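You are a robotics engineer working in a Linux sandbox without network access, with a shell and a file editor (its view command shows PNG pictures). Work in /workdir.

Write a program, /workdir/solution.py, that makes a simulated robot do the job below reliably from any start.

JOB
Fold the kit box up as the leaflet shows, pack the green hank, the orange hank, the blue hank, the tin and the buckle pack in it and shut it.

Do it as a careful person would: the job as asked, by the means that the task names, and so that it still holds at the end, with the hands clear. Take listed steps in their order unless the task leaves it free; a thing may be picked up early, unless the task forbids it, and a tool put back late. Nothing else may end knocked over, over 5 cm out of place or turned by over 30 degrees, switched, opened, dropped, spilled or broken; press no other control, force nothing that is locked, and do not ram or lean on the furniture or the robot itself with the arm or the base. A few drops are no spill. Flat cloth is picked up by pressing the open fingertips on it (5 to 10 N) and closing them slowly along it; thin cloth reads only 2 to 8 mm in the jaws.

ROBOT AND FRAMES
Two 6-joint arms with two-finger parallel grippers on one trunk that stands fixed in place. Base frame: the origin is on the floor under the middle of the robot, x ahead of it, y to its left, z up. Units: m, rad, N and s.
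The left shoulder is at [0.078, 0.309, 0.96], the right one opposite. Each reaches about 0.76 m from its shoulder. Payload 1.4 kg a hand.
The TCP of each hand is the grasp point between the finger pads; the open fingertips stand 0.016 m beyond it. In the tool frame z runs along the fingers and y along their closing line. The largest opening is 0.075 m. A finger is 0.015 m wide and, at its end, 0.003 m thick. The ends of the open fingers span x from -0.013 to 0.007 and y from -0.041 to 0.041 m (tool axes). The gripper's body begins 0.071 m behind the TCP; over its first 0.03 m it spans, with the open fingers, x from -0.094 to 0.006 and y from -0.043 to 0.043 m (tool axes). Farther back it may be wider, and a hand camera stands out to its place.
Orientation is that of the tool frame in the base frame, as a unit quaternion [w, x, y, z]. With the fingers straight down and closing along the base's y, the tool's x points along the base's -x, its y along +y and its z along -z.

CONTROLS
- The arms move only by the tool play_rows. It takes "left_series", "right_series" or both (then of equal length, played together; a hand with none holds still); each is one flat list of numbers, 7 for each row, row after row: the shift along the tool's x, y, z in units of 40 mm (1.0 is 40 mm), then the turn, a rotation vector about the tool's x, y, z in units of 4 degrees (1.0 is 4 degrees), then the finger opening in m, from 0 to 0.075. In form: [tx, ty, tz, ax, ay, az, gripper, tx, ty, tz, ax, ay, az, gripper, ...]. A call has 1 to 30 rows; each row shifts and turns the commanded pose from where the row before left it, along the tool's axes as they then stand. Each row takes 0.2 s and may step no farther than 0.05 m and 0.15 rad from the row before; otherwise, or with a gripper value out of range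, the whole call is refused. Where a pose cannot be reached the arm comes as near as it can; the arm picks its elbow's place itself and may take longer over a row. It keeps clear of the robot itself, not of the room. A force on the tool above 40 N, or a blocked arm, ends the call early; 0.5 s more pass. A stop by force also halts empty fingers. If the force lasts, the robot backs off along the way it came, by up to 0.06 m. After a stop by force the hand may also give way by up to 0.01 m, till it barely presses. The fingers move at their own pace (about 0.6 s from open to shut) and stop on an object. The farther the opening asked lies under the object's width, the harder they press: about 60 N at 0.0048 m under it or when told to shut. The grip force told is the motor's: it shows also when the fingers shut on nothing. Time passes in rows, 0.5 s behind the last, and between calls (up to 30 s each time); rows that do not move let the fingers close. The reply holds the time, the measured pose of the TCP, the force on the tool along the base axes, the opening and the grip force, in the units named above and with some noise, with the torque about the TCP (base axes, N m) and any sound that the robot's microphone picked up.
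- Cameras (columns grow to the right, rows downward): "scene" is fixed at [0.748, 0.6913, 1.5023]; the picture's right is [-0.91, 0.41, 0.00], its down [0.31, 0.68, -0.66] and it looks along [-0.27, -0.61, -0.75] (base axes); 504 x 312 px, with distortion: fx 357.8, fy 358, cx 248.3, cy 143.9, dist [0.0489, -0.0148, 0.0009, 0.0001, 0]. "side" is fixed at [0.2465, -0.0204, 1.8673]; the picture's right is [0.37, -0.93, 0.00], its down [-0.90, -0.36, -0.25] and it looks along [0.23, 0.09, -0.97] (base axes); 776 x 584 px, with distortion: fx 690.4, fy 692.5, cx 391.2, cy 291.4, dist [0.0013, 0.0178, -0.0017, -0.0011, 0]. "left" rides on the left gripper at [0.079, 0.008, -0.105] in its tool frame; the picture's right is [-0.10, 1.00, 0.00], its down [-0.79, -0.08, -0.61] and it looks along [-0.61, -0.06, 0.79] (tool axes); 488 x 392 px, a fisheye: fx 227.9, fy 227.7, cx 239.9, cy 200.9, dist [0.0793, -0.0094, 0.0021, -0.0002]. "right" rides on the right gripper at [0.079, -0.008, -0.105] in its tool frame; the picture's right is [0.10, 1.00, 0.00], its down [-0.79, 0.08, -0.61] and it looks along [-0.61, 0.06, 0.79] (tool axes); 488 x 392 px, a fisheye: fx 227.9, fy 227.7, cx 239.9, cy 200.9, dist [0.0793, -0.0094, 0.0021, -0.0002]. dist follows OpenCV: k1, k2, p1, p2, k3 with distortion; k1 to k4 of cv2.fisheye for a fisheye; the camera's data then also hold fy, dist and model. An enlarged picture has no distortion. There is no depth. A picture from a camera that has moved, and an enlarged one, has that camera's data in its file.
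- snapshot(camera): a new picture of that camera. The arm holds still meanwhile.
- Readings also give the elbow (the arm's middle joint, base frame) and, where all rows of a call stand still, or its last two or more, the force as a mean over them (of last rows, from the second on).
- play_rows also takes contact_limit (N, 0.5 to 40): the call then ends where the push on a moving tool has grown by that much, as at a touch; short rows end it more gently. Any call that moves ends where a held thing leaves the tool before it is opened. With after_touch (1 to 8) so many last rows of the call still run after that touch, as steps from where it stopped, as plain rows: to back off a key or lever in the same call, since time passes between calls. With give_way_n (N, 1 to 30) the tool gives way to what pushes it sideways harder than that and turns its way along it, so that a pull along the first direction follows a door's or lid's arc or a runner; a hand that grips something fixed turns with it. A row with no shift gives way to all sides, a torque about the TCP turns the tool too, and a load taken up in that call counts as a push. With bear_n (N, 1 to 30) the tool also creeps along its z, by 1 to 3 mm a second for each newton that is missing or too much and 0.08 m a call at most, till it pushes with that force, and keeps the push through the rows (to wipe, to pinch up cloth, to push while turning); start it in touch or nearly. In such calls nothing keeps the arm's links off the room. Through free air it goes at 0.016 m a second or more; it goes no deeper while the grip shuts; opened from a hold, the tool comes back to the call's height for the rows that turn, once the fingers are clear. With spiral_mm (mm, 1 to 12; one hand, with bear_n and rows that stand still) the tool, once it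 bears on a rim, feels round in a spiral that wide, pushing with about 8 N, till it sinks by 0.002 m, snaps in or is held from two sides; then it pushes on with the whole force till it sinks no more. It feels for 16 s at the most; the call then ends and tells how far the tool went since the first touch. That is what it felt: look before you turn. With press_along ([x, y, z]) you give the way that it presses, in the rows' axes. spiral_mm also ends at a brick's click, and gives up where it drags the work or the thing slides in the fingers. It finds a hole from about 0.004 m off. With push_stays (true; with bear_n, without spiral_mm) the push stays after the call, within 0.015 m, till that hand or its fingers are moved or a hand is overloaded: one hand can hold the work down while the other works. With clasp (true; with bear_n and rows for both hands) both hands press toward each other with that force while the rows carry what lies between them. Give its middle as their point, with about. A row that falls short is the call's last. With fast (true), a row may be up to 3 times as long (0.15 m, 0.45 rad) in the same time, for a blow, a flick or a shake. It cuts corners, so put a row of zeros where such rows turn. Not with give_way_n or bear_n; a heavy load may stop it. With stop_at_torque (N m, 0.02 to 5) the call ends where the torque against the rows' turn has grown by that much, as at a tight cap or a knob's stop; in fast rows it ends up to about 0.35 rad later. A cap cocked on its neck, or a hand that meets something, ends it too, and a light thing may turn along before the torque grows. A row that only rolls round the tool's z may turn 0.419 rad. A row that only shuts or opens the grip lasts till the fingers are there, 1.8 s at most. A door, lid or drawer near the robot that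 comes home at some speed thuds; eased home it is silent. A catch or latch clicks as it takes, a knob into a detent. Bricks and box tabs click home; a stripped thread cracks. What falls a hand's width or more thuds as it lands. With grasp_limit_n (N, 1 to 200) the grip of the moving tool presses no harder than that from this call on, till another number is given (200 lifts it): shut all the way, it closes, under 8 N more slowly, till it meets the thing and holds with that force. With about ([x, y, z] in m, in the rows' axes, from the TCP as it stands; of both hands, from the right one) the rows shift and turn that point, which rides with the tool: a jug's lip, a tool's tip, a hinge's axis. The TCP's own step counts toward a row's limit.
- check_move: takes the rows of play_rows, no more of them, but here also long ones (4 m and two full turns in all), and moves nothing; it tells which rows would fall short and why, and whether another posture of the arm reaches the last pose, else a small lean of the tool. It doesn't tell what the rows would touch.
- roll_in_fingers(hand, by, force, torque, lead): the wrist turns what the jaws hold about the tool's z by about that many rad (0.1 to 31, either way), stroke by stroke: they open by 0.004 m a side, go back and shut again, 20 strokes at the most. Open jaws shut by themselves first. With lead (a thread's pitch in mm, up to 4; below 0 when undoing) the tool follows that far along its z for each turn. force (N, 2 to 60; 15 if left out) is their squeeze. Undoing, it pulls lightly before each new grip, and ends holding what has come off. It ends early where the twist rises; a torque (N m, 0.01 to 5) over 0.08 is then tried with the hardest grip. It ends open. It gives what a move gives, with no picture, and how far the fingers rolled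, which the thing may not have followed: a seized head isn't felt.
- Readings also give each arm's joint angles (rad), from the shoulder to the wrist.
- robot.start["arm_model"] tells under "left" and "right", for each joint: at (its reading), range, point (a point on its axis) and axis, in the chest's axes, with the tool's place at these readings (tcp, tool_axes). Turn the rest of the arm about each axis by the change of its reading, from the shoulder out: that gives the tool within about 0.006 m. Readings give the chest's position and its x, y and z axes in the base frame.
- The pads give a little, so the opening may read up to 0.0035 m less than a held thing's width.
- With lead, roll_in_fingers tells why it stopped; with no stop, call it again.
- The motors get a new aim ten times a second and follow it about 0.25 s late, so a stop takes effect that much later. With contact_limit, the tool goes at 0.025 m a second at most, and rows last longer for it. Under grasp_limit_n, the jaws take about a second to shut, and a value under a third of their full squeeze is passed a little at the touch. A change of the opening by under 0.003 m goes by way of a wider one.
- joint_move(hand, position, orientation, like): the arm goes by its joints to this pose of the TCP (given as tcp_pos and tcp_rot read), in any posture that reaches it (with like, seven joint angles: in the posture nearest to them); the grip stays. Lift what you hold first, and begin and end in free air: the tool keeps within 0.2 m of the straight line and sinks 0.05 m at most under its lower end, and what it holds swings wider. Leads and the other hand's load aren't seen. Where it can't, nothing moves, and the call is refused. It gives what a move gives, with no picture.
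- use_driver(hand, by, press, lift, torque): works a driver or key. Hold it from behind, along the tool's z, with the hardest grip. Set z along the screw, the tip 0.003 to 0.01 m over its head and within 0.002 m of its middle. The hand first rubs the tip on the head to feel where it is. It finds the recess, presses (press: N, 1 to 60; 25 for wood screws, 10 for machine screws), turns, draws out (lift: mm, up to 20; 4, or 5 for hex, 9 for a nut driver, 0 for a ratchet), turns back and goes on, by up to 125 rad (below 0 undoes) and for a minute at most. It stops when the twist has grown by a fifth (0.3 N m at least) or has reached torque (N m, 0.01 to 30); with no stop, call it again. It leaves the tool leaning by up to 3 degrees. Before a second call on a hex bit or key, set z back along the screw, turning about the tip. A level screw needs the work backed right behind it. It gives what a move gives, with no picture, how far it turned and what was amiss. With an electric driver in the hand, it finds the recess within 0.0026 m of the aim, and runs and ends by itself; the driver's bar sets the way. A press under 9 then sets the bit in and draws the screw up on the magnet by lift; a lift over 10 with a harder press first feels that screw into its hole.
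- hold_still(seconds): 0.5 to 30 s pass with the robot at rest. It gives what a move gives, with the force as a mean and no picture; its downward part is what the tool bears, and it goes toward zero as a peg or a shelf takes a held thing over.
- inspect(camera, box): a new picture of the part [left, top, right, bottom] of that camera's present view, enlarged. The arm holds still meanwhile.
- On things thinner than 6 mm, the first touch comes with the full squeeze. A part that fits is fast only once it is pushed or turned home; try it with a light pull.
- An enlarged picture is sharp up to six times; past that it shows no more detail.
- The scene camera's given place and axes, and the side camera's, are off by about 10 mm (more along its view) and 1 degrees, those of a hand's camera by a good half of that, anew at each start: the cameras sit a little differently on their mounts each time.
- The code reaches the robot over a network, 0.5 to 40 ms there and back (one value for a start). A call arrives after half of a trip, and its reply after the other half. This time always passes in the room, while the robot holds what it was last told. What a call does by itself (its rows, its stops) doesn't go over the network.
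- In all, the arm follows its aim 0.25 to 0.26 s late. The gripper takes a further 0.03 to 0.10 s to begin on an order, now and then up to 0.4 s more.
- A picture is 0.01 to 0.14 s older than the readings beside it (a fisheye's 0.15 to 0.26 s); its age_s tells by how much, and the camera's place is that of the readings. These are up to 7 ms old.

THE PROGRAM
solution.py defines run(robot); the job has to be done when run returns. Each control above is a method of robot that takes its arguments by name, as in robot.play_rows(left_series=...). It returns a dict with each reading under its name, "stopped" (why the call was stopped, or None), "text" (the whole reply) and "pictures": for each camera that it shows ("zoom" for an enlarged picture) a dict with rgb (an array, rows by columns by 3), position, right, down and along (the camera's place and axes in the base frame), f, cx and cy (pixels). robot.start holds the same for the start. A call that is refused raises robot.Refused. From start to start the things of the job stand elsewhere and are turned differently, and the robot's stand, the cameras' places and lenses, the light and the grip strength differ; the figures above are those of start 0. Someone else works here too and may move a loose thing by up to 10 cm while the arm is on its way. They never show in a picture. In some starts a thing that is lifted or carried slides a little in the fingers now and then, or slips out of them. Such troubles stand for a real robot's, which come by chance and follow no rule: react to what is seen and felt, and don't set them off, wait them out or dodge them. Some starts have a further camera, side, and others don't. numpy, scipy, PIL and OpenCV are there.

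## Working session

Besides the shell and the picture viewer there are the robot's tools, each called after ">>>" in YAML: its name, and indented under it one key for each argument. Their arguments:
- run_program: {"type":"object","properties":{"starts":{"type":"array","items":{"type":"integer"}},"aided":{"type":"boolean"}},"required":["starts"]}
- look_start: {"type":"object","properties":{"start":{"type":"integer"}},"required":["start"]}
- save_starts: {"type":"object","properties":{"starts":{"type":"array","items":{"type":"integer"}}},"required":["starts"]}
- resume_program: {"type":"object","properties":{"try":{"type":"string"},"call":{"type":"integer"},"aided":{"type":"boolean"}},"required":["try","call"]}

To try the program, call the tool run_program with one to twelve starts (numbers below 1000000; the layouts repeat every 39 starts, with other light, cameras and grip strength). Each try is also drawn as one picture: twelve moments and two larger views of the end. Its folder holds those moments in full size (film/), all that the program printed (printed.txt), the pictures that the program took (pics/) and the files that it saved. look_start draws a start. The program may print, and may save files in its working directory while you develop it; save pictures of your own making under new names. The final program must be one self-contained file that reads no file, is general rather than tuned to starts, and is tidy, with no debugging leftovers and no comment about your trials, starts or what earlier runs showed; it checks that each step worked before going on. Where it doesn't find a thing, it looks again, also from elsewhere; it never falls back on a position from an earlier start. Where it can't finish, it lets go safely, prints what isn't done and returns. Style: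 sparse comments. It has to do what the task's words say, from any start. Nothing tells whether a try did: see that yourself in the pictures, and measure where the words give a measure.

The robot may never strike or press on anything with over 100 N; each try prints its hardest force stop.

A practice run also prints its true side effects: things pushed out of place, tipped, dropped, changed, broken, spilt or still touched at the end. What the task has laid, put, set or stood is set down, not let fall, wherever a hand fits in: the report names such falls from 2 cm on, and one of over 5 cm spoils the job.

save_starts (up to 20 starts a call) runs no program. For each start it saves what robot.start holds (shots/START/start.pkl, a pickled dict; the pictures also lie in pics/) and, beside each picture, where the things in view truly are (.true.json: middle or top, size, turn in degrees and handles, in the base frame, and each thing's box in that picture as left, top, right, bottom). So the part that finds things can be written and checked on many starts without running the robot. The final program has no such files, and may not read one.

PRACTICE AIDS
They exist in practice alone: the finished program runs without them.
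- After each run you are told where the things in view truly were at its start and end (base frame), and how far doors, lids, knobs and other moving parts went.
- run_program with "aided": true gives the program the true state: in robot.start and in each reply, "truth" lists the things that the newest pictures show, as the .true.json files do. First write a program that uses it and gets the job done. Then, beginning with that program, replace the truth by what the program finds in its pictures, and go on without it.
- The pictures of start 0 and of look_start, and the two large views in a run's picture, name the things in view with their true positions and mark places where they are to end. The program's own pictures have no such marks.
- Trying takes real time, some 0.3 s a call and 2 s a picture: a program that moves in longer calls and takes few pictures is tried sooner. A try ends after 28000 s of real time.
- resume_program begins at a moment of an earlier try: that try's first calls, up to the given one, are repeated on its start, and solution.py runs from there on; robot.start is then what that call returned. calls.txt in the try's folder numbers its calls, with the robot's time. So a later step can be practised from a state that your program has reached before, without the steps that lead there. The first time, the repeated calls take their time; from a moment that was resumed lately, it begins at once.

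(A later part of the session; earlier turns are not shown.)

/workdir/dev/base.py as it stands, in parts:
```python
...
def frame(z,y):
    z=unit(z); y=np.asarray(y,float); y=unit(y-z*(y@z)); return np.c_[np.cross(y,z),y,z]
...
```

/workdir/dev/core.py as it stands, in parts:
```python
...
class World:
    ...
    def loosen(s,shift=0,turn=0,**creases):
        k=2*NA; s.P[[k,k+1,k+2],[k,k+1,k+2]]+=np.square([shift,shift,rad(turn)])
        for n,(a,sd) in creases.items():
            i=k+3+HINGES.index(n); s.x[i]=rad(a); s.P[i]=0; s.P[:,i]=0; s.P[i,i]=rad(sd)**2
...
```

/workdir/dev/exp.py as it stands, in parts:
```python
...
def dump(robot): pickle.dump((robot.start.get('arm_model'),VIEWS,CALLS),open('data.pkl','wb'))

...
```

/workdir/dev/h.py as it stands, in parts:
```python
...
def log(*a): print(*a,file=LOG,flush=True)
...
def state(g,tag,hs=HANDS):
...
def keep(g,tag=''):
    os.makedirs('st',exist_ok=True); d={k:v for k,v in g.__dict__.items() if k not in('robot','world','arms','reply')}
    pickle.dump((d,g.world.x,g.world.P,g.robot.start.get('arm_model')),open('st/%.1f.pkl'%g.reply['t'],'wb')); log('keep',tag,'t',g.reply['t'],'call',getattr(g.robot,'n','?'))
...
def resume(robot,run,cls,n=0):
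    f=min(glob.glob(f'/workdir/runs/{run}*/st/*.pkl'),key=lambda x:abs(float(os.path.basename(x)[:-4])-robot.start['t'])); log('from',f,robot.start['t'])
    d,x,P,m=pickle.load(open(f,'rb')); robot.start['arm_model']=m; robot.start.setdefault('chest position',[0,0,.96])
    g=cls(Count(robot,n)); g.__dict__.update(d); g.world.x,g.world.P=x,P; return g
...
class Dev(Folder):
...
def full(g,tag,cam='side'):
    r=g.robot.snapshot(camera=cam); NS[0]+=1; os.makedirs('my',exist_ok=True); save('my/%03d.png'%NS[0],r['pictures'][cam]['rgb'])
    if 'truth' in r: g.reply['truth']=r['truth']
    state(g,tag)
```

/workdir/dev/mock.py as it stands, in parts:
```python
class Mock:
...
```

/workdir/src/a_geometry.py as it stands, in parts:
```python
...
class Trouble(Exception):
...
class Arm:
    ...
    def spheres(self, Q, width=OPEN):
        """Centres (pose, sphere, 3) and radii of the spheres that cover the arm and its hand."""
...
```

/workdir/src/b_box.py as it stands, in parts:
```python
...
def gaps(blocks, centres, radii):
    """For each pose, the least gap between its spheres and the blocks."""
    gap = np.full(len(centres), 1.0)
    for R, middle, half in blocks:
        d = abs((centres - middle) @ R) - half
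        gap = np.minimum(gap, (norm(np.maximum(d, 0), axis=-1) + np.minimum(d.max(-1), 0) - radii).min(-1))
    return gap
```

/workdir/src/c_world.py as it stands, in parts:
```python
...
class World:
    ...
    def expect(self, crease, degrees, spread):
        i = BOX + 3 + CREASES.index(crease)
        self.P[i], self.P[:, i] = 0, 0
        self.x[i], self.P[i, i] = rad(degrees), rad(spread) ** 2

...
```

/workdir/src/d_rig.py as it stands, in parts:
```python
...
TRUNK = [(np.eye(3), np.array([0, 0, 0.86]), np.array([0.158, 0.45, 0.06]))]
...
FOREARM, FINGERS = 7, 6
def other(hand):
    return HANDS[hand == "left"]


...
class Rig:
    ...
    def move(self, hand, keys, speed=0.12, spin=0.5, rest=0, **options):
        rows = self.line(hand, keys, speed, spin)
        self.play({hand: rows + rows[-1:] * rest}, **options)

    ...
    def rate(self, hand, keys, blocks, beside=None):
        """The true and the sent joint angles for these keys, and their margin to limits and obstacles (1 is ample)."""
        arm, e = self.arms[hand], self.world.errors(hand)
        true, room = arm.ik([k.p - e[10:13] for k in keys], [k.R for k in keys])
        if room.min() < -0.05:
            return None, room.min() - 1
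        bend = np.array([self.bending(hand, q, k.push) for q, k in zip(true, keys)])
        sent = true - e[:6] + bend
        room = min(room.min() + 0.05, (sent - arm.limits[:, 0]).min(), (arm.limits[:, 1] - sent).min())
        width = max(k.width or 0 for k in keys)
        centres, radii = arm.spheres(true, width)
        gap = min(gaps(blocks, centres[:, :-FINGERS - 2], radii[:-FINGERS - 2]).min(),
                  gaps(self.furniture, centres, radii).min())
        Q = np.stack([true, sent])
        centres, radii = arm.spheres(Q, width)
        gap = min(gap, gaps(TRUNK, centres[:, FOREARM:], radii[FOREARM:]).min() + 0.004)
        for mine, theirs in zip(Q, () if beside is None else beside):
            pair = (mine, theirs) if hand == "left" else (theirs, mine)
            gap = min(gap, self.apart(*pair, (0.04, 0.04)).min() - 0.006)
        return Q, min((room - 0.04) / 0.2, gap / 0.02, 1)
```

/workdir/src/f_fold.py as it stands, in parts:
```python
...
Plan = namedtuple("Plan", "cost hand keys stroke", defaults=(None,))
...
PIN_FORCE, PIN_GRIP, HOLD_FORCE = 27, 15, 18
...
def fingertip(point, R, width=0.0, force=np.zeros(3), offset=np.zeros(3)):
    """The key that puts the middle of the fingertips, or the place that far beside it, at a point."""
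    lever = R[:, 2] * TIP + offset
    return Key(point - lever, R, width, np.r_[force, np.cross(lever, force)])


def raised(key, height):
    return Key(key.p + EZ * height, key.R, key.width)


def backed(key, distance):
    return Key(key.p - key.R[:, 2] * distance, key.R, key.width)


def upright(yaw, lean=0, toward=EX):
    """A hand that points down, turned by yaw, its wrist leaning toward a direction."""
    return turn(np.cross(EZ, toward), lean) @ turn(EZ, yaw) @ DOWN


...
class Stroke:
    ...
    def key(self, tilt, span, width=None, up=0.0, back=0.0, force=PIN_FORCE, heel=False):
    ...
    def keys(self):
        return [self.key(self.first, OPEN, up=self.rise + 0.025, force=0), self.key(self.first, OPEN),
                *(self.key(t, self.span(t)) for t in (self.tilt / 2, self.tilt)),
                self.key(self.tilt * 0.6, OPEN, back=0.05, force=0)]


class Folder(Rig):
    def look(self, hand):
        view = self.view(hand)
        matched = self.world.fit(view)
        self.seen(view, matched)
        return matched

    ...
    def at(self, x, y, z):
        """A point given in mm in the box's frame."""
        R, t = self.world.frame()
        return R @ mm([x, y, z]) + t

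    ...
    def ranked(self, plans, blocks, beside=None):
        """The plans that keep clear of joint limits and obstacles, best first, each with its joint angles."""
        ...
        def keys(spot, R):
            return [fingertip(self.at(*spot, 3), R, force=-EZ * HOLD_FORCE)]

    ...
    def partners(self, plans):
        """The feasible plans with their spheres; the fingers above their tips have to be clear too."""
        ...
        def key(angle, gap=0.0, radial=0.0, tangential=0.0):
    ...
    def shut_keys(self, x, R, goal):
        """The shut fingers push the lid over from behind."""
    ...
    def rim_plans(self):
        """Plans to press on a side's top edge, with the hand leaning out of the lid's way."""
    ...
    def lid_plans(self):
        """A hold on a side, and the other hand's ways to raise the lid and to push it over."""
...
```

```bash
cd /workdir && sed -n 260,510p src/f_fold.py
```

```text
        s = np.sign(PANELS[name].pivot[0])
        spots = [(-20 * s, 60), (-20 * s, -60), (-55 * s, 0), (0, 115)] if parent == "base" else \
            [(-20 * s, 160), (-55 * s, 200), (-20 * s, 250), (40, 160), (-40, 160)]
        plans = [Plan(lean / 25 + 0.2 * abs(along), hand, partial(self.overfold_keys, name, goal, along, R))
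                 for hand in HANDS for lean, R in STANCES for along in (0, -1, 1)]
        moving = [n for n in PANELS if name in (n, PANELS[n].parent)]
        plan = self.assisted(plans, self.blocks(*moving), spots, f"the {name}")
        hand, keys = plan.hand, plan.keys()
        log("overfold", name, hand, plan.cost, plan.keys.args[2])
        with self.touching(hand):
            self.move(hand, keys[1:5], 0.08)
            self.trace("rising", None)
            self.move(hand, keys[5:-4], 0.08, rest=12)
            self.trace("over", None)
            self.move(hand, keys[-4:], 0.1, rest=2)
        self.world.expect(name, 0.54 * goal - 3, 15)
        self.look(hand)
        self.trace("after", hand)

    def let_go(self, hand):
        here = Key(*self.world.tool(hand, self.aim[hand]))
        self.move(hand, [here, raised(here, 0.07)], 0.2, rest=2)

    def twist_keys(self, name, flip, outward, sideways):
        """One finger backs the side from within, next to the crease, while the other bends the ear in."""
        (R, t), angles, panel = self.world.frame(), self.world.angles(), PANELS[name]
        s, end = np.sign(panel.outline[0])
        tilt = R @ turn(EX, -end * outward) @ turn(EY, sideways) @ R.T

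        def key(ear, gap):
            places = fold({panel.parent: min(angles[panel.parent], 83), name: ear}, R, t)
            (E, a), (F, b) = places[panel.parent], places[name]
            backing, bending = E @ mm([s * 143, end * 70, 3 + gap]) + a, F @ mm([s * 143, end * 121, -gap]) + b
            tool = axes(-tilt[:, 2], flip * (bending - backing))
            width = min(OPEN, abs(tool[:, 1] @ (bending - backing)))
            return fingertip((backing + bending) / 2, tool, width, offset=tool @ [-0.003, 0, -0.011])

        first, last = key(angles[name], 17 + abs(sideways) / 7), key(30, 15)
        return [backed(first, 0.045), first, *(key(ear, 8) for ear in (20, 45, 70)), last, backed(last, 0.04)]

    def sweep_keys(self, name, flip, outward, sideways):
        """The inner finger sweeps an ear round; then the pair pinches it against the side."""
        (R, t), angles, panel = self.world.frame(), self.world.angles(), PANELS[name]
        s, end = np.sign(panel.outline[0])

        def key(ear, side, radius, width, share):
            E, shift = fold({panel.parent: side, name: ear}, R, t)[name]
            tool = R @ turn(EX, -end * outward * share) @ turn(EY, sideways) @ axes(-EZ, flip * s * EX)
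            body = 8 * abs(np.sin(rad(ear))) + 7 * max(0, np.cos(rad(ear)))
            point = E @ mm([s * 122, end * (78.3 + radius), -body]) + shift
            return fingertip(point, tool, width / 1000, offset=-flip * tool[:, 1] * width / 2000)

        sweep = [(50, 90, 45, 50, 0.9), (75, 87, 42, 58, 0.7), (100, 85, 42, 60, 0.45), (125, 85, 42, 52, 0.2),
                 (150, 85, 42, 34, 0), (178, 87, 42, 0, 0)]
        keys = [key(min(angles[name], 60) - 25, angles[panel.parent], 47, 30, 1), *(key(*row) for row in sweep)]
        keys += [key(140, 89, 38, 29, 0), key(105, 89, 36, 40, 0), key(78, 88, 36, 44, 0)]
        return [raised(keys[0], 0.055), *keys, raised(keys[-1], 0.055)]

    def at_ear(self, name, keys):
        sign = 1 if "front" in name else -1
        spots = [(0, y) for y in ((165, 110, 60) if sign > 0 else (-110, -60))]
        plans = [Plan(abs(sideways) / 20 + outward / 40, hand, partial(keys, name, flip, outward, sideways))
                 for hand in HANDS for flip in (1, -1) for outward in (0, 18, 35)
                 for sideways in (0, -10, 10, -20, 20, -28, 28)]
        plan = self.assisted(plans, self.blocks(name, PANELS[name].parent), spots, f"the {name}")
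        log(name, plan.hand, plan.keys.args[1:])
        return plan.hand, plan.keys()

    def fold_ear(self, name):
        side = PANELS[name].parent
        hand, keys = self.at_ear(name, self.twist_keys)
        with self.touching(hand):
            self.move(hand, keys[1:5], 0.1, 0.7, rest=2, grasp_limit_n=15)
            self.trace("twist", hand)
            self.move(hand, keys[5:], 0.15, 0.7)
        self.world.expect(name, 32, 12)
        self.world.expect(side, self.world.angles()[side], 3)
        self.trace("twisted", hand)
        hand, keys = self.at_ear(name, self.sweep_keys)
        with self.touching(hand):
            self.move(hand, keys[1:-4], 0.1, rest=8, grasp_limit_n=15)
            self.trace("ear", hand)
            self.move(hand, keys[-4:], 0.12, rest=2)
        self.world.expect(name, 86, 12)
        self.world.expect(side, self.world.angles()[side], 3)
        self.trace("ear done", hand)

    def chain(self, x, front, top, inner, reach, depth=0):
        """A point on the inner wall (mm), with the front wall's three creases at these angles."""
        E, t = fold({"front wall": front, "wall top": top, "inner wall": inner}, *self.world.frame())["inner wall"]
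        return E @ mm([x, -141.4 - reach, depth]) + t

    def across(self, point, slope, flip, lean, width, finger=0, force=(0, 0)):
        """A key for a hand that points toward the lid and down by slope; finger 1 is the one nearer to the lid."""
        R, a = self.world.frame()[0], rad(slope)
        closing = R @ [0, np.sin(a), np.cos(a)]
        tool = turn(closing, lean) @ axes(R @ [0, np.cos(a), -np.sin(a)], closing * flip)
        return fingertip(point, tool, width / 1000, R @ [0, *force], closing * finger * width / 2000)

    def lift_keys(self, x, flip, lean, slope):
        """The hand pinches the inner wall and draws the front wall up by it."""
        def key(front, total, width):
            return self.across(self.chain(x, front, (total - front) / 4, (total - front) * 0.75, 30, 1.5),
                               total, flip, lean, width)

        first, last = key(0, slope, 56), key(42, 72, 50)
        keys = [key(front, slope + (95 - slope) * min(1, front / 50), 0) for front in range(0, 91, 15)]
        return [backed(first, 0.06), first, *keys, key(60, 85, 0), key(42, 72, 0), last, backed(last, 0.05)]

    def front_plans(self, keys, slopes, places=(0, -25, 25)):
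        return [Plan(abs(lean) / 30 + abs(x) / 40 + i / 2, hand, partial(keys, x, flip, lean, slope))
                for hand in HANDS for flip in (1, -1) for lean in (0, -15, 15, -28, 28) for x in places
                for i, slope in enumerate(slopes)]

    def lift_front(self):
        spots = [(x, y) for y in (15, 30) for x in (0, -45, 45)]
        plan = self.assisted(self.front_plans(self.lift_keys, (52, 60)), self.blocks(*FRONT), spots, "the front wall")
        hand, keys = plan.hand, plan.keys()
        log("lift", hand, plan.keys.args)
        self.move(hand, keys[1:3], 0.08, rest=4, grasp_limit_n=40)
        self.trace("pinched", None)
        self.move(hand, keys[3:5], 0.06)
        self.trace("lift", None)
        self.move(hand, keys[5:9], 0.08, rest=5)
        self.trace("lift", None)
        self.move(hand, [*keys[9:-1], *keys[-2:]], 0.1, rest=2)
        self.world.loosen(0.004, 1.2)
        for name, angle, spread in zip(FRONT, (38, 4, 15), (12, 3, 12)):
            self.world.expect(name, angle, spread)
        self.look(hand)
        self.trace("lifted", hand)

    def roll_keys(self, x, flip, lean, slope):
        """One finger rolls the inner wall over the ears; then the pair pinches it home."""
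        front, top, inner = (self.world.angles()[name] for name in FRONT)

        def key(point, slope, width, force=(0, 0)):
            return self.across(point, slope, flip, lean, width, 1, force)

        first = key(self.chain(x, front, top, inner, 30, -22), slope, 30)
        keys = [backed(first, 0.04), first]
        keys += [key(self.chain(x, f, top, inner + 4 * k, 35, -3), slope + (68 - slope) * k / 2, 30 + 12 * k, (2 * k, 0))
                 for k, f in enumerate(np.linspace(front, 88, 3))]
        path = [(-50, 82, 72, 62, (4, -6)), (-41, 62, 78, 72, (0, -12)), (-44, 44, 84, 72, (-4, -14)),
                (-52, 32, 90, 66, (-8, -10))]
        return keys + [key(self.at(x, y, z), *rest) for y, z, *rest in path]

    def pinch_key(self, x, flip, lean, width, force):
        return self.across(self.at(x, -78, 28), 90, flip, lean, width, 0, (0, -force))

    def ridge_plans(self, places):
        """Plans to press on the front wall's top, best with the fingertips' width across it."""
        def keys(x, R, force):
            pressed = fingertip(self.at(x, -77, 57), R, force=-EZ * force)
            return [raised(pressed, 0.03), pressed]

        across = self.world.frame()[0][:, 1]
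        return [Plan(lean / 30 + 1.5 * abs(R[:, 1] @ across), hand, partial(keys, x, R, 27 - lean / 8))
                for x in places for lean, R in STANCES for hand in HANDS]

    def roll_front(self):
        pressers, plans = self.partners(self.ridge_plans((-75, 75))), []
        for plan, Q in self.ranked(self.front_plans(self.roll_keys, (55, 65), (-55, 55)), self.blocks(*FRONT)):
            cost, presser = self.partner(plan.hand, Q[:, -1:], pressers)
            if presser:
                plans.append(plan._replace(cost=plan.cost / 2 + cost, stroke=presser))
        spots = [(x, y) for y in (25, 45, 65) for x in (0, -45, 45)]
        plan = self.assisted(plans, self.blocks(*FRONT), spots, "the front wall")
        hand, keys, presser = plan.hand, plan.keys(), plan.stroke
        log("roll", hand, plan.keys.args, plan.cost, presser.cost, presser.keys.args)
        pinch = partial(self.pinch_key, *plan.keys.args[:3])
        for part in (keys[1:5], *([k] for k in keys[5:])):
            self.move(hand, part, 0.06, grasp_limit_n=200)
            self.trace("roll", hand)
        self.move(hand, [pinch(45, 15), pinch(30, 15), pinch(0, 15)], rest=5)
        self.trace("pinch", hand)
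        self.move(hand, [pinch(0, 2)])
        for name in (*FRONT, "left side", "right side", "left front ear", "right front ear"):
            self.world.expect(name, 89, 1.5)
        self.let_go(presser.hand)
        self.world.loosen(0.004, 1.5)
        self.go({presser.hand: raised(presser.keys()[1], 0.05)})
        self.look(presser.hand)
        self.trace("above", None)
        return hand, pinch, presser

    def lid_point(self, x, back, lid, y, depth=0, panel="lid"):
        angles = {**self.world.angles(), "back wall": back, "lid": lid}
        E, t = fold(angles, *self.world.frame())[panel]
        return E @ mm([x, y, depth]) + t

    def raise_keys(self, s, flip, lean):
        """The hand pinches a wing and draws the lid up by it, keeping it taut."""
        R, wing = self.world.frame()[0], "left wing" if s < 0 else "right wing"

        def key(back, width, pull=0.0):
            tool = R @ turn(EX, lean + back / 2) @ axes(-EZ, flip * EX)
            return fingertip(self.lid_point(s * 113, back, 0, 228, 1.5, wing), tool, width,
                             R @ turn(EX, back) @ [0, pull, pull / 2])

        first, last = key(0, 0.045), key(25, 0.04)
        keys = [key(back, 0.0, pull) for back, pull in ((0, 0), (12, 4), (26, 4), (38, 4), (50, 3), (38, 0), (25, 0))]
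        return [backed(first, 0.05), first, *keys, last, backed(last, 0.05)]

    def shut_keys(self, x, R, goal):
        """The shut fingers push the lid over from behind."""
        angles, B = self.world.angles(), self.world.frame()[0]
        start = angles["back wall"] + angles["lid"]

        def key(total, gap=0.0, force=0.0):
            back = min(total - angles["lid"], 90)
            edge = self.lid_point(x, back, total - back, 288)
            beside = edge + R[:, 2] * min(0.045, edge[2] - TABLE - 0.02) + B[:, 1] * (0.015 + gap)
            over = self.lid_point(x, back, total - back, np.interp(total, (110, 165), (240, 255)), -4)
            share = np.clip((total - 80) / 30, 0, 1)
            return fingertip(beside * (1 - share) + over * share, R, 0.0, B @ turn(EX, total) @ EZ * force)

        first = key(start, 0.015)
        return [raised(first, 0.06), first, *(key(total, 0, 3) for total in (start, *range(45, goal + 1, 15)))]

    def rim_plans(self):
        """Plans to press on a side's top edge, with the hand leaning out of the lid's way."""
        def keys(s, y, R):
            return [fingertip(self.at(s * 94, y, 52), R, force=self.world.frame()[0] @ [-4 * s, 0, -17])]

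        R = self.world.frame()[0]
        return [Plan(abs(lean - 45) / 20 + abs(y) / 60, hand, partial(keys, s, y, R @ upright(yaw, lean, EX * s)))
                for s in (-1, 1) for y in (0, -30) for lean in (25, 35, 45) for yaw in range(0, 360, 45) for hand in HANDS]

    def lid_plans(self):
        """A hold on a side, and the other hand's ways to raise the lid and to push it over."""
        blocks, found = self.blocks("back wall", "lid", "flap", "left wing", "right wing"), []
        for hold, _ in self.partners(self.rim_plans())[:16]:
            hand, s = other(hold.hand), hold.keys.args[0]
            beside = self.rate(hold.hand, hold.keys(), [])[0]
            raises = [Plan(abs(lean) / 30, hand, partial(self.raise_keys, s, flip, lean))
                      for flip in (1, -1) for lean in (0, -15, 15, -28)]
            pushes = [Plan(lean / 25 + 0.3 * (x == 0), hand, partial(self.shut_keys, x, R, 135))
                      for lean, R in STANCES if lean < 20 for x in (45 * s, 0)]
            ways = [next(self.ranked(raises, blocks, beside), None)]
            ways += [next(self.ranked(pushes, blocks, beside), None)] if ways[0] else []
            if all(ways):
                found.append((hold, ways[0][0], ways[1][0]))
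                if len(found) == 3:
                    break
        if not found:
            raise Trouble("no way to reach the lid with both hands")
        return min(found, key=lambda plans: sum(plan.cost for plan in plans))
```

```bash
cd /workdir && cat solution.py; echo ------; cat dev/h.py; echo -----; cat dev/dry.py dev/mock.py dev/lg.sh dev/last.py dev/lib.py
```

```text
exec(open('/workdir/dev/h.py').read())
def run(robot):
    g=resume(robot,'058',Dev,334)
    try:
        g.world.loosen(.01,3)
        hold,p,push=g.lid_plans(); log(hold.cost,p.cost,push.cost,hold.keys.args[:2],p.keys.args)
        k=hold.keys()[0]; o=hold.hand; h=push.hand
        g.go({o:raised(k,.06),h:p.keys()[0]}); g.look(o); g.look(h); k=hold.keys()[0]
        g.move(o,[raised(k,.01),raised(k,0),k],rest=2); g.world.loosen(.003,1); g.look(h); state(g,'hold')
        K=p.keys()
        g.move(h,K[1:3],.1,rest=4,grasp_limit_n=20); state(g,'pinch')
        g.move(h,K[3:7],.1,rest=3); full(g,'up','scene')
        g.move(h,K[7:-1]+K[-2:],.12,rest=2); full(g,'free','scene'); g.world.expect('back wall',24,10); g.world.expect('lid',0,3); g.look(h); keep(g,'free')
        K=g.shut_keys(*push.keys.args[:2],180); g.go({h:K[0]}); g.move(h,K[1:3],.12); state(g,'behind')
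        for i in (3,5,7): g.move(h,K[i:i+2],.12); full(g,'push','scene')
        g.move(h,K[9:10],.12); full(g,'135','scene'); keep(g); pickle.dump(K,open('K.pkl','wb'))
        g.let_go(o); g.go({o:g.parked(o)}); full(g,'alone','scene')
        for k in K[10:]: g.move(h,[k],.1,rest=1); full(g,'push','scene'); keep(g)
    except Trouble as e: log(e)
------
# development harness: logging, checkpoints
import sys,os,pickle,glob,time
exec(open('/workdir/dev/lib.py').read())
LOG=open('log.txt','a') if 'runs' in os.getcwd() else sys.stdout
def log(*a): print(*a,file=LOG,flush=True)
def save(path,rgb): cv2.imwrite(path,np.ascontiguousarray(rgb[...,::-1]))
def draw(c,places,k=1,col=(0,255,0)):
    im=cv2.resize(c['rgb'],None,fx=k,fy=k,interpolation=cv2.INTER_CUBIC)
    for n,(R,t) in places.items():
        P=np.c_[PANELS[n].outline,np.full(len(PANELS[n].outline),CARD/2)]@R.T+t
        Q=np.concatenate([np.linspace(a,b,8) for a,b in zip(P,np.roll(P,-1,0))])
        u=(project(c,Q)+.5)*k-.5
        cv2.polylines(im,[np.round(u*16).clip(-1e6,1e6).astype(np.int32)],True,col,1,cv2.LINE_AA,4)
    return im
def truth(g):
    T=g.reply.get('truth') or []
    return {t['name'][8:]:round(t['now']) for t in T if 'now' in t and t['name'].startswith('kit') and abs(t['now'])>.6},[(*t['centre'][:2],t['yaw'],t['tilt']) for t in T if t['name']=='kit box']
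f1=lambda v:' '.join('%.0f'%x for x in v)
def state(g,tag,hs=HANDS):
    R0,t0=g.world.frame(); out=['%.0f'%g.reply['t'],tag]; o=np.array([0,0,TIP])
    for h in hs:
        p,R=g.pose(h); a,B=g.world.tool(h,g.aim[h])
        out+=[h[0].upper(),'tip',f1(R0.T@(p+R@o-t0)*1e3),'| miss',f1(R0.T@(a+B@o-p-R@o)*1e3),'| F',f1(R0.T@np.array(g.reply[h+'_contact_force'])),'| w %.1f g %.0f'%(g.opening(h)*1e3,g.reply[h+'_grip_force'])]
    if os.path.exists('/workdir/JE'): out+=['je',deg(g.sent(hs[0])-g.q[hs[0]]).round(1)]
    out+=[l for l in g.reply['text'].split('\n') if not l.startswith(('left','right','chest','t:'))]
    if 'truth' in g.reply: out+=truth(g)
    log(*out)
def keep(g,tag=''):
    os.makedirs('st',exist_ok=True); d={k:v for k,v in g.__dict__.items() if k not in('robot','world','arms','reply')}
    pickle.dump((d,g.world.x,g.world.P,g.robot.start.get('arm_model')),open('st/%.1f.pkl'%g.reply['t'],'wb')); log('keep',tag,'t',g.reply['t'],'call',getattr(g.robot,'n','?'))
class Count:
    def __init__(s,robot,n): s.robot=robot; s.start=robot.start; s.Refused=robot.Refused; s.n=n; s.t=robot.start['t']
    def __getattr__(s,name):
        f=getattr(s.robot,name)
        def call(**k):
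            r=f(**k); s.n+=1; return r
        return call
def resume(robot,run,cls,n=0):
    f=min(glob.glob(f'/workdir/runs/{run}*/st/*.pkl'),key=lambda x:abs(float(os.path.basename(x)[:-4])-robot.start['t'])); log('from',f,robot.start['t'])
    d,x,P,m=pickle.load(open(f,'rb')); robot.start['arm_model']=m; robot.start.setdefault('chest position',[0,0,.96])
    g=cls(Count(robot,n)); g.__dict__.update(d); g.world.x,g.world.P=x,P; return g
NS=[0]
def show(g,v,k=1):
    NS[0]+=1; os.makedirs('my',exist_ok=True); save('my/%03d.png'%NS[0],draw(g.world.camera(v)[0],g.world.places(),k))
    pickle.dump((v,g.world.x,g.world.P,g.reply.get('truth')),open('my/%03d.pkl'%NS[0],'wb'))
def peek(g,at,half=50,cam='side'):
    c=pickle.load(open('/workdir/shots/%d/start.pkl'%int(os.getcwd().split('start')[-1].split('_')[0]),'rb'))['pictures'][cam]; R0,t0=g.world.frame()
    u=project(c,R0@mm(at)+t0); H,W=c['rgb'].shape[:2]; hy=half*H/W; x=np.clip(u[0],half,W-half); y=np.clip(u[1],hy,H-hy)
    z=g.robot.inspect(camera=cam,box=[int(x-half),int(y-hy),int(x+half),int(y+hy)])['pictures']['zoom']
    NS[0]+=1; os.makedirs('my',exist_ok=True); save('my/%03d.png'%NS[0],z['rgb'])
class Dev(Folder):
    def seen(s,v,m): show(s,v); log('  look',NS[0],v['hand'],'%.2f'%m,{k:round(a) for k,a in s.world.angles().items() if abs(a)>1},s.world.x[BOX:BOX+3]*[1e3,1e3,57.3])
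    def trace(s,tag,h,*a):
        if a and isinstance(a[0],Stroke): k=a[0]; log('  stroke',k.name,'flip',k.flip,'lean',k.lean,'tilt',k.tilt,'along',k.along,'pin %.1f shut %.1f'%(k.pin*1e3,k.shut*1e3))
        state(s,tag,[h] if h else HANDS)
def calib(g,b):
    w=g.world; w.x[BOX:BOX+3]=b
    for k,(p,yaw,pitch,roll) in enumerate([([.36,.2,.95],35,0,0),([.46,.17,.86],0,28,17),([.42,.16,.84],75,6,-17)]):
        g.go({h:Key(np.array(p)*[1,sg,1]+[0,.03,0],turn(EZ,-sg*yaw)@expm(rad([sg*roll,-pitch,0]))@DOWN,OPEN) for h,sg in zip(HANDS,(1,-1))})
        for h in HANDS:
            v=g.view(h); w.see_fingertips(v); g.seen(v,w.fit(v))
def zoomhand(g,h,box=(150,120,330,260)):
    z=g.robot.inspect(camera=h,box=list(box))['pictures']['zoom']; NS[0]+=1; os.makedirs('my',exist_ok=True); save('my/%03d.png'%NS[0],z['rgb'])
def spy(g,h,c,at,half=40):
    R0,t0=g.world.frame(); u=project(c,R0@mm(at)+t0); x=np.clip(u[0],half,488-half); y=np.clip(u[1],half*.7,392-half*.7); zoomhand(g,h,[int(x-half),int(y-half*.7),int(x+half),int(y+half*.7)])
def bk(g,tip,z,y,w=0.,F=(0,0,0)):
    R0,t0=g.world.frame(); return fingertip(R0@mm(tip)+t0,R0@axes(np.array(z,float),np.array(y,float)),w,R0@np.array(F,float))
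class Null:
    def __init__(s,r): s.start=r.start; s.Refused=r.Refused
    def __getattr__(s,n): return lambda **k:{**s.start,'stopped':None,'text':''}
def full(g,tag,cam='side'):
    r=g.robot.snapshot(camera=cam); NS[0]+=1; os.makedirs('my',exist_ok=True); save('my/%03d.png'%NS[0],r['pictures'][cam]['rgb'])
    if 'truth' in r: g.reply['truth']=r['truth']
    state(g,tag)
-----
import sys,os
exec(open('/workdir/solution.py').read()); exec(open('/workdir/dev/mock.py').read())
os.makedirs('/tmp/dry',exist_ok=True); os.chdir('/tmp/dry')
World.fit=lambda *a,**k:100; World.see_fingertips=lambda *a:None; full=lambda g,t,*a:state(g,t); show=peek=spy=zoomhand=lambda *a,**k:None
if len(sys.argv)>2:
    def resume(robot,run,cls,n=0):
        d,x,P,mod=pickle.load(open(glob.glob(f'/workdir/runs/{run}*/st/{sys.argv[2]}.pkl')[0],'rb'))
        g=cls(Count(robot,n)); g.__dict__.update(d); g.world.x,g.world.P=x,P; robot.g=g
        for h in HANDS: robot.pose[h]=g.arms[h].fk(g.sent(h))
        return g
m=Mock(int(sys.argv[1])); t=time.time(); run(m); print('t',m.t,'calls',m.n,'cpu',time.time()-t)
class Mock:
    class Refused(Exception): pass
    def __init__(s,n):
        s.start=pickle.load(open(f'/workdir/shots/{n}/start.pkl','rb')); s.t=0; s.n=0
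        s.arms={h:Arm(s.start['arm_model'][h],np.array(s.start['chest position'])) for h in HANDS}
        s.q={h:np.array(s.start[h+'_joint angles'])[JOINTS] for h in HANDS}; s.w={h:OPEN for h in HANDS}; s.pose={}; s.g=None; s.wid=None
        for h in HANDS:
            s.pose[h]=np.array(s.start[h+'_tcp_pos']),Rotation.from_quat(np.roll(s.start[h+'_tcp_rot'],-1)).as_matrix()
    def reply(s):
        r={'t':s.t,'stopped':None,'text':''}
        for h in HANDS:
            q=s.g.aim[h] if s.g else s.q[h]; p,R=s.arms[h].fk(q)
            r.update({h+'_tcp_pos':p,h+'_tcp_rot':np.roll(Rotation.from_matrix(R).as_quat(),1),h+'_joint angles':np.insert(q,2,0),h+'_width':s.wid(h) if s.wid else s.w[h],h+'_grip_force':0,h+'_contact_force':[0,0,0]})
        return r
    def play_rows(s,**k):
        s.n+=1
        for h in HANDS:
            if h+'_series' not in k: continue
            rows=np.reshape(k[h+'_series'],(-1,7)); assert len(rows)<=30; f=3 if k.get('fast') else 1
            for r in rows:
                assert norm(r[:3])*.04<=.05*f and norm(r[3:6])*rad(4)<=.15*f and 0<=r[6]<=.075,r
                p,R=s.pose[h]; s.pose[h]=p+R@r[:3]*.04,R@expm(r[3:6]*rad(4)); s.w[h]=r[6]
                q,room=s.arms[h].ik(*s.pose[h]); s.q[h]=q[0]; L=s.arms[h].limits
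                if (q<L[:,0]-.01).any() or (q>L[:,1]+.01).any(): print('LIMIT',h,q)
        s.t+=.5+.2*len(rows); return s.reply()
    def hold_still(s,seconds): s.t+=seconds; return s.reply()
    def snapshot(s,camera):
        c=dict(s.start['pictures'][camera]); c['rgb']=c['rgb']*0; return {**s.reply(),'pictures':{camera:c}}
    def check_move(s,**k): return {'text':'every row is in reach'}
    def joint_move(s,hand,position,orientation,like=None):
        s.pose[hand]=np.array(position),Rotation.from_quat(np.roll(orientation,-1)).as_matrix(); s.t+=1; return s.reply()
#!/bin/bash
# compact log of the last (or given) run; X = regex of creases to drop
d=$(ls -d /workdir/runs/$1* | tail -1); echo $d
grep -v "${V:-  look}" $d/log.txt | sed "s/'//g; s/right /R/g; s/left /L/g; s/front /f/g; s/back /b/g; s/[A-Za-z ]*: -\?1[,}] \?//g" | sed -E "s/[A-Za-z ]*(${X:-zzz}): -?[0-9]+,? ?//g" | cut -c1-${W:-250}
import sys,glob,os; sys.path.insert(0,'/workdir/dev')
from base import *
a=sys.argv[1:]; d=sorted(glob.glob('/workdir/runs/'+os.environ.get('R','')+'*'))[-1]; print(d)
if os.path.exists(d+'/log.txt') and not os.environ.get('Q'): print(open(d+'/log.txt').read()[-7000:])
f=sorted(glob.glob(d+'/my/*.png'))
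if a: f=eval('f[%s]'%a[0])
if os.path.exists('/workdir/pics/a.png'): os.remove('/workdir/pics/a.png')
if f: sheet([cv2.imread(x)[...,::-1] for x in f],int(a[1]) if len(a)>1 else 4,'/workdir/pics/a.png',float(a[2]) if len(a)>2 else 1)
import glob
for _f in sorted(glob.glob('/workdir/src/*.py')): exec(compile(open(_f).read(),_f,'exec'))
np.set_printoptions(precision=3, suppress=True, linewidth=200)
```

```bash
cd /workdir && W=400 V=zzz dev/lg.sh 059; W=330 V=zzz dev/lg.sh 058 | tail -22; grep -h "robot's body" -r runs/*/calls.txt runs/*/log.txt | head; tail -5 runs/059_start10/calls.txt | cut -c1-600
```

```text
/workdir/runs/059_start10
from /workdir/runs/058_start10/st/643.3.pkl 643.3
1.0 0.9333333333333333 0.8999999999999999 (-1, 0) (-1, 1, -28)
  look 1 R1.04 {fwall: 90, wall top: 64, inner wall: 124, flap: 97, Lside: 90, Lfear: 86, Lbear: 95, Lwing: 89, Rside: 90, Rfear: 87, Rbear: 95, Rwing: 96} [409.256 -51.22    4.485]
  look 2 L0.86 {fwall: 90, wall top: 64, inner wall: 124, flap: 97, Lside: 90, Lfear: 86, Lbear: 95, Lwing: 89, Rside: 90, Rfear: 87, Rbear: 95, Rwing: 96} [408.985 -52.545   4.368]
WHY ["Rhand out of reach, approached as far as the arm can: row 7 (row 7: the arm would meet the robots body; short by 0.014 m and 0.052 rad)"]
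an arm fell short of its aim
615 ear L tip 102 39 22 | miss -3 -2 0 | F -4 6 0 | w 19.6 g 12 R tip -47 -77 53 | miss 9 0 4 | F -1 0 16 | w 0.1 g 24 {Rbear: 172, Rside: 92, Lfear: 90, wall top: 87, inner wall: 92, fwall: 90, Lside: 89, Rfear: 90} [(0.426, -0.064, -1.0, 0)]
617 rest L tip 88 96 81 | miss 2 0 4 | F 0 -1 -2 | w 43.4 g 0 R tip -48 -74 53 | miss 10 -3 4 | F 1 1 14 | w 0.1 g 24 {Lfear: 90, wall top: 87, inner wall: 92, fwall: 90, Rbear: 99, Rside: 91, Lside: 89, Rfear: 90} [(0.419, -0.058, 3.0, 0)]
  look 5 R0.18 {fwall: 90, wall top: 64, inner wall: 124, flap: 97, Lside: 90, Lfear: 86, Lbear: 75, Lwing: 82, Rside: 90, Rfear: 87, Rbear: 95, Rwing: 96} [413.035 -57.397  -0.644]
  look 6 L0.91 {fwall: 90, wall top: 64, inner wall: 124, flap: 97, Lside: 90, Lfear: 86, Lbear: 75, Lwing: 89, Rside: 90, Rfear: 87, Rbear: 95, Rwing: 96} [407.068 -49.323   4.058]
Lbear L(-1, 0, 0)
639 ear L tip -101 37 21 | miss 2 -1 1 | F -1 4 2 | w 8.8 g 22 R tip -6 -108 5 | miss 45 20 52 | F -0 0 0 | w 0.1 g 24 {Lbear: 172, fwall: 90, inner wall: 92, wall top: 87, Lside: 89, Lfear: 90, Rside: 91, Llid wing: 89} [(0.42, -0.069, 2.0, 1)]
641 rest L tip -91 98 78 | miss -0 -2 0 | F 0 1 -1 | w 43.9 g 0 R tip -6 -108 5 | miss 45 20 52 | F 1 0 0 | w 0.1 g 24 {fwall: 90, inner wall: 92, wall top: 87, Lbear: 98, Lfear: 90, Lside: 89, Llid wing: 89, Rside: 91} [(0.415, -0.068, 1.0, 0)]
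keep ears t 643.3 call 334
30
1.0293395179397098 L(-45, array([[-0.5  , -0.866,  0.   ],
       [-0.866,  0.5  ,  0.   ],
       [ 0.   ,  0.   , -1.   ]])) (-1, 0, array([[ 0.071, -0.817,  0.572],
       [-0.997, -0.058,  0.041],
       [-0.   , -0.574, -0.819]]))
(-1, 1, -15)
  look 9 R0.91 {fwall: 90, wall top: 64, inner wall: 124, flap: 97, Lside: 90, Lfear: 86, Lbear: 95, Lwing: 89, Rside: 90, Rfear: 87, Rbear: 99, Rwing: 96} [409.048 -51.187   4.561]
  look 10 L0.97 {fwall: 90, wall top: 64, inner wall: 124, flap: 97, Lside: 90, Lfear: 86, Lbear: 95, Lwing: 90, Rside: 90, Rfear: 87, Rbear: 99, Rwing: 96} [409.023 -52.648   4.436]
652 hold L tip -101 247 64 | miss 3 -2 2 | F 1 0 0 | w 44.9 g 0 R tip -96 1 46 | miss 2 -1 6 | F -1 1 14 | w 0.1 g 24 {Lside: 89, Llid wing: 89, Lbear: 98, Lfear: 90, lid flap: 96, wall top: 87, inner wall: 92, fwall: 90} [(0.422, -0.061, 3.0, 0)]
keep hold t 652.5 call 338
658 pinch L tip -100 230 16 | miss 3 -2 2 | F -2 1 2 | w 2.7 g 22 R tip -95 1 45 | miss 1 -1 6 | F 0 0 15 | w 0.1 g 24 {Llid wing: 90, Lside: 89, Lbear: 98, Lfear: 90, lid flap: 96, wall top: 87, inner wall: 92, fwall: 90} [(0.421, -0.06, 4.0, 0)]
WHY [Lhand out of reach, approached as far as the arm can: row 5 (row 5: the arm would meet the other arm; short by 0.012 m and 0.035 rad)]
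an arm fell short of its aim
under R tip -180.3 -44.6 21.1 | aim-tip 34.3 14.6 -29.1 | F 0.9 -0.3 1.1 | w 75.4 g 0.1  right hand out of reach, approached as far as the arm can: row 11 (row 11: the arm would meet the robot's body; short by 0.009 m and 0.0 rad) {} [([0.452, -0.028], 5.0)]
0 0.755 0 right hand would fall short: row 19, 20, 21, 22, 23, 24, 25, 26 (row 19: the arm would meet the robot's body; short by 0.011 m and 0.0 rad; no clear posture reaches the last pose from here)
0 0.755 90 right hand would fall short: row 13, 14, 15, 16, 17, 18, 19, 20, 21, 22, 23, 24, 25, 26 (row 13: the arm would meet the robot's body; short by 0.008 m and 0.0 rad; no clear posture reaches the last pose from here)
0 0.85 0 right hand would fall short: row 19, 20, 21, 22, 23, 24, 25, 26 (row 19: the arm would meet the robot's body; short by 0.011 m and 0.0 rad; no clear posture reaches the last pose from here)
0 0.85 90 right hand would fall short: row 15, 16, 17, 18, 19, 20, 21, 22, 23, 24, 25, 26 (row 15: the arm would meet the robot's body; short by 0.008 m and 0.0 rad; no clear posture reaches the last pose from here)
-0.15 0.755 0 right hand would fall short: row 19, 20, 21, 22, 23, 24, 25, 26 (row 19: the arm would meet the robot's body; short by 0.011 m and 0.0 rad; no clear posture reaches the last pose from here)
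-0.15 0.755 90 right hand would fall short: row 13, 14, 15, 16, 17, 18, 19, 20, 21, 22, 23, 24, 25, 26 (row 13: the arm would meet the robot's body; short by 0.009 m and 0.0 rad; no clear posture reaches the last pose from here)
-0.15 0.85 0 right hand would fall short: row 19, 20, 21, 22, 23, 24, 25, 26 (row 19: the arm would meet the robot's body; short by 0.01 m and 0.0 rad; no clear posture reaches the last pose from here)
-0.15 0.85 90 right hand would fall short: row 15, 16, 17, 18, 19, 20, 21, 22, 23, 24, 25, 26 (row 15: the arm would meet the robot's body; short by 0.009 m and 0.0 rad; no clear posture reaches the last pose from here)
-0.3 0.755 0 right hand would fall short: row 15, 16, 17, 18, 19, 20, 21, 22, 23, 24, 25, 26 (row 15: the arm would meet the robot's body; short by 0.005 m and 0.0 rad; no clear posture reaches the last pose from here)
334 643.3 s play_rows
335 646.6 s play_rows
336 646.6 s snapshot
337 646.8 s snapshot
338 648.9 s play_rows
```

View /workdir/start0/pics/000_scene.png

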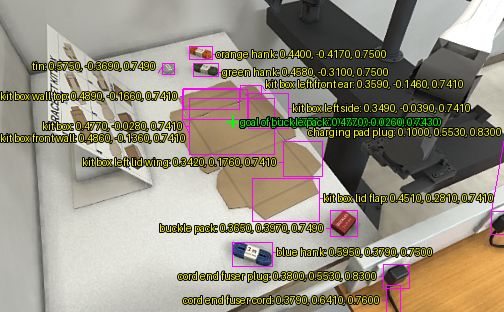

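```bash
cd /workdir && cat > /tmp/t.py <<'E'
exec(open('/workdir/dev/h.py').read()); exec(open('/workdir/dev/mock.py').read())
m=Mock(10)
d,x,P,mod=pickle.load(open('/workdir/runs/058_start10/st/643.3.pkl','rb'))
g=Dev(m); g.__dict__.update(d); g.world.x,g.world.P=x,P
hold,p,push=g.lid_plans()
print(hold.keys.args)
Q,mg=g.rate(hold.hand,hold.keys(),[])
print(deg(Q),mg)
c,r=g.arms[hold.hand].spheres(Q,0)
for k in range(2):
  for i in range(len(r)):
    gp=gaps(TRUNK,c[k:k+1,i:i+1],r[i:i+1])[0]
    if gp<.06: print(k,i,c[k,i],r[i],gp)
E
python3 /tmp/t.py; python3 - <<'E'
import pickle
s=pickle.load(open('/workdir/shots/10/start.pkl','rb'))
print(s['text'][:3000])
E
```

```text
(-1, 0, array([[-0.689,  0.589,  0.422],
       [ 0.66 ,  0.751,  0.03 ],
       [-0.299,  0.299, -0.906]]))
[[[ 45.508  14.973 131.966  13.798 106.249  83.684]]

 [[ 44.577  18.309 134.096  16.428 110.629  80.643]]] 0.752281529121376
0 0 [ 0.088 -0.271  1.037] 0.042 -0.07301932438793693
0 1 [ 0.1   -0.259  1.1  ] 0.042 -0.06084727736178205
0 2 [ 0.112 -0.247  1.164] 0.042 0.0022545149003842316
0 3 [ 0.122 -0.237  1.215] 0.055 0.04031735166393429
0 18 [ 0.206 -0.004  0.883] 0.026 0.022349273678604228
0 19 [ 0.225 -0.025  0.898] 0.014 0.05276604897729019
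1 0 [ 0.092 -0.268  1.035] 0.042 -0.07038204277781876
1 1 [ 0.107 -0.254  1.098] 0.042 -0.055821770181862206
1 2 [ 0.122 -0.239  1.161] 0.042 -0.0012644208467899876
1 3 [ 0.133 -0.228  1.211] 0.055 0.03670153397557297
1 18 [ 0.195 -0.034  0.849] 0.026 0.01104563058242752
1 19 [ 0.215 -0.051  0.867] 0.014 0.042541782584600826
t: 0.0
left_tcp_pos: [0.3577, 0.4784, 0.9506]
left_tcp_rot: [0.003, -0.001, 1.0, 0.01]
left_contact_force: [0.5, 0.9, -0.7]
left_torque: [0.02, 0.01, -0.01]
left_width: 0.0745
left_grip_force: 0.1
left_joint angles: [-0.475, 0.429, 0.0, 1.417, 1.281, 1.587, -0.473]
left_elbow: [0.1738, 0.3587, 1.2014]
right_tcp_pos: [0.3114, -0.2421, 0.9514]
right_tcp_rot: [0.002, -0.001, 1.0, 0.005]
right_contact_force: [-0.2, -0.2, -0.1]
right_torque: [-0.01, 0.03, 0.01]
right_width: 0.0753
right_grip_force: 0.1
right_joint angles: [0.188, 0.112, 0.0, 1.82, 1.204, 1.562, 0.187]
right_elbow: [0.1063, -0.2886, 1.2218]
chest position: [0.0001, 0.0001, 0.9602]
chest axes: [[1.0, -0.0004, 0.0], [0.0004, 1.0, 0.0], [0.0, 0.0, 1.0]]
```

```bash
cd /workdir && python3 - <<'E'
import re
p='src/d_rig.py'; s=open(p).read()
s=s.replace("gaps(TRUNK, centres[:, FOREARM:], radii[FOREARM:]).min() + 0.004)","gaps(TRUNK, centres[:, FOREARM:], radii[FOREARM:]).min() - 0.02)")
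open(p,'w').write(s)
E
python3 dev/dry.py 10 643.3 2>&1 | cut -c1-250 | head -30
```

```text
no way to reach the lid with both hands
t 0 calls 0 cpu 0.38138651847839355
```

```bash
cd /workdir && python3 - <<'E'
p='src/f_fold.py'; s=open(p).read()
i=s.index("    def rim_plans(self):")
s=s[:i]+'''    def tray_holds(self):
        """Plans to press on the tray's floor, with the hand leaning out of the lid's way."""
        def keys(R):
            return [fingertip(self.at(0, -22, 3), R, force=-EZ * HOLD_FORCE)]

        R = self.world.frame()[0]
        return [Plan(abs(lean - 26) / 15 + abs(yaw % 180 - 90) / -90 + 1, hand, partial(keys, R @ upright(yaw, lean, -EY)))
                for lean in (15, 26) for yaw in range(0, 360, 30) for hand in HANDS]

    def lid_plans(self):
        """A hold on the tray, and the other hand's ways to raise the lid and to push it over."""
        blocks, found = self.blocks("back wall", "lid", "flap", "left wing", "right wing"), []
        for hold, _ in self.partners(self.tray_holds())[:8]:
            hand = other(hold.hand)
            beside = self.rate(hold.hand, hold.keys(), [])[0]
            raises = [Plan(abs(lean + 10) / 30, hand, partial(self.raise_keys, s, flip, lean))
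                      for s in (-1, 1) for flip in (1, -1) for lean in (5, -10, -25)]
            pushes = [Plan(lean / 25 + abs(x) / 150, hand, partial(self.shut_keys, x, R, 120))
                      for lean, R in STANCES for x in (0, -45, 45)]
            ways = [next(self.ranked(raises, blocks, beside), None)]
            ways += [next(self.ranked(pushes, blocks, beside), None)] if ways[0] else []
            if all(ways):
                found.append((hold, ways[0][0], ways[1][0]))
                if len(found) == 3:
                    break
        if not found:
            raise Trouble("no way to reach the lid with both hands")
        return min(found, key=lambda plans: sum(plan.cost for plan in plans))
'''
s=s.replace("for back, pull in ((0, 0), (12, 4), (26, 4), (38, 4), (50, 3), (38, 0), (25, 0))]","for back, pull in ((0, 0), (15, 4), (30, 4), (45, 4), (60, 3), (45, 0), (30, 0))]").replace("key(25, 0.04)","key(30, 0.04)")
open(p,'w').write(s)
E
cat > solution.py <<'E'
exec(open('/workdir/dev/h.py').read())
def run(robot):
    g=resume(robot,'058',Dev,334)
    try:
        g.world.loosen(.01,3)
        hold,p,push=g.lid_plans(); log(hold.cost,p.cost,push.cost,hold.hand,hold.keys.args,p.keys.args,push.keys.args)
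        k=hold.keys()[0]; o=hold.hand; h=push.hand
        g.go({o:backed(k,.09),h:p.keys()[0]}); g.look(o); g.look(h); k=hold.keys()[0]
        g.move(o,[backed(k,.01),raised(k,0),k],rest=2); g.world.loosen(.003,1); g.look(h); state(g,'hold')
        K=p.keys()
        g.move(h,K[1:3],.1,rest=4,grasp_limit_n=20); state(g,'pinch')
        g.move(h,K[3:7],.1,rest=3); full(g,'up','scene')
        g.move(h,K[7:-1]+K[-2:],.12,rest=2); full(g,'free','scene'); g.world.expect('back wall',30,10); g.world.expect('lid',0,3); g.look(h); keep(g,'free')
        K=g.shut_keys(*push.keys.args[:2],180); g.go({h:K[0]}); g.move(h,K[1:3],.12); state(g,'behind')
        for i in (3,5,7): g.move(h,K[i:i+2],.12); full(g,'push','scene')
        keep(g); pickle.dump(K,open('K.pkl','wb'))
        g.move(o,[raised(k,0),backed(k,.12)],.2,rest=2); full(g,'alone','scene')
        for k in K[9:]: g.move(h,[k],.1,rest=1); full(g,'push','scene'); keep(g)
    except Trouble as e: log(e)
E
python3 dev/dry.py 10 643.3 2>&1 | cut -c1-250 | head -40
```

```text
0.6666666666666667 0.5 0.8999999999999999 right (array([[-0.444, -0.896, -0.031],
       [-0.812,  0.387,  0.437],
       [-0.38 ,  0.219, -0.899]]),) (-1, 1, -25) (-45, array([[-0.866, -0.5  , -0.   ],
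       [-0.483,  0.837, -0.259],
       [ 0.129, -0.224, -0.966]]), 120)
  look 0 right 100.00 {'front wall': 90, 'wall top': 64, 'inner wall': 124, 'flap': 97, 'left side': 90, 'left front ear': 86, 'left back ear': 95, 'left wing': 89, 'right side': 90, 'right front ear': 87, 'right back ear': 95, 'right wing': 96} [407
  look 0 left 100.00 {'front wall': 90, 'wall top': 64, 'inner wall': 124, 'flap': 97, 'left side': 90, 'left front ear': 86, 'left back ear': 95, 'left wing': 89, 'right side': 90, 'right front ear': 87, 'right back ear': 95, 'right wing': 96} [407.
  look 0 left 100.00 {'front wall': 90, 'wall top': 64, 'inner wall': 124, 'flap': 97, 'left side': 90, 'left front ear': 86, 'left back ear': 95, 'left wing': 89, 'right side': 90, 'right front ear': 87, 'right back ear': 95, 'right wing': 96} [407.
6 hold L tip -97 249 63 | miss -0 0 0 | F 0 0 0 | w 45.0 g 0 R tip -0 -22 3 | miss 0 0 -0 | F 0 0 0 | w 0.0 g 0 
8 pinch L tip -97 228 17 | miss 0 0 0 | F 0 0 0 | w 0.0 g 0 R tip -0 -22 3 | miss 0 0 -0 | F 0 0 0 | w 0.0 g 0 
11 up L tip -97 141 136 | miss 0 0 0 | F 0 0 0 | w 0.0 g 0 R tip -0 -22 3 | miss 0 0 -0 | F 0 0 0 | w 0.0 g 0 
14 free L tip -97 209 138 | miss 0 0 -0 | F 0 0 0 | w 40.0 g 0 R tip -0 -22 3 | miss 0 0 -0 | F 0 0 0 | w 0.0 g 0 
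  look 0 left 100.00 {'front wall': 90, 'wall top': 64, 'inner wall': 124, 'back wall': 30, 'flap': 97, 'left side': 90, 'left front ear': 86, 'left back ear': 95, 'left wing': 89, 'right side': 90, 'right front ear': 87, 'right back ear': 95, 'right
keep free t 13.5 call 343
18 behind L tip -46 264 60 | miss 0 0 0 | F 0 0 0 | w 0.0 g 0 R tip -0 -22 3 | miss 0 0 -0 | F 0 0 0 | w 0.0 g 0 
20 push L tip -46 189 136 | miss 0 0 -0 | F 0 0 0 | w 0.0 g 0 R tip -0 -22 3 | miss 0 0 -0 | F 0 0 0 | w 0.0 g 0 
21 push L tip -46 87 163 | miss -0 -0 0 | F 0 0 0 | w 0.0 g 0 R tip -0 -22 3 | miss 0 0 -0 | F 0 0 0 | w 0.0 g 0 
22 push L tip -45 32 151 | miss 0 -0 -0 | F 0 0 0 | w 0.0 g 0 R tip -0 -22 3 | miss 0 0 -0 | F 0 0 0 | w 0.0 g 0 
keep  t 22.400000000000002 call 348
25 alone L tip -45 32 151 | miss 0 -0 -0 | F 0 0 0 | w 0.0 g 0 R tip -0 -75 111 | miss 0 0 -0 | F 0 0 0 | w 0.0 g 0 
26 push L tip -45 6 138 | miss 0 0 -0 | F 0 0 0 | w 0.0 g 0 R tip -0 -75 111 | miss 0 0 -0 | F 0 0 0 | w 0.0 g 0 
keep  t 26.000000000000004 call 350
27 push L tip -45 -17 117 | miss -0 0 0 | F 0 0 0 | w 0.0 g 0 R tip -0 -75 111 | miss 0 0 -0 | F 0 0 0 | w 0.0 g 0 
keep  t 27.100000000000005 call 351
28 push L tip -45 -33 91 | miss -0 0 0 | F 0 0 0 | w 0.0 g 0 R tip -0 -75 111 | miss 0 0 -0 | F 0 0 0 | w 0.0 g 0 
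keep  t 28.200000000000006 call 352
29 push L tip -45 -39 60 | miss 0 -0 -0 | F 0 0 0 | w 0.0 g 0 R tip -0 -75 111 | miss 0 0 -0 | F 0 0 0 | w 0.0 g 0 
keep  t 29.300000000000008 call 353
t 29.300000000000008 calls 15 cpu 5.409223318099976
```

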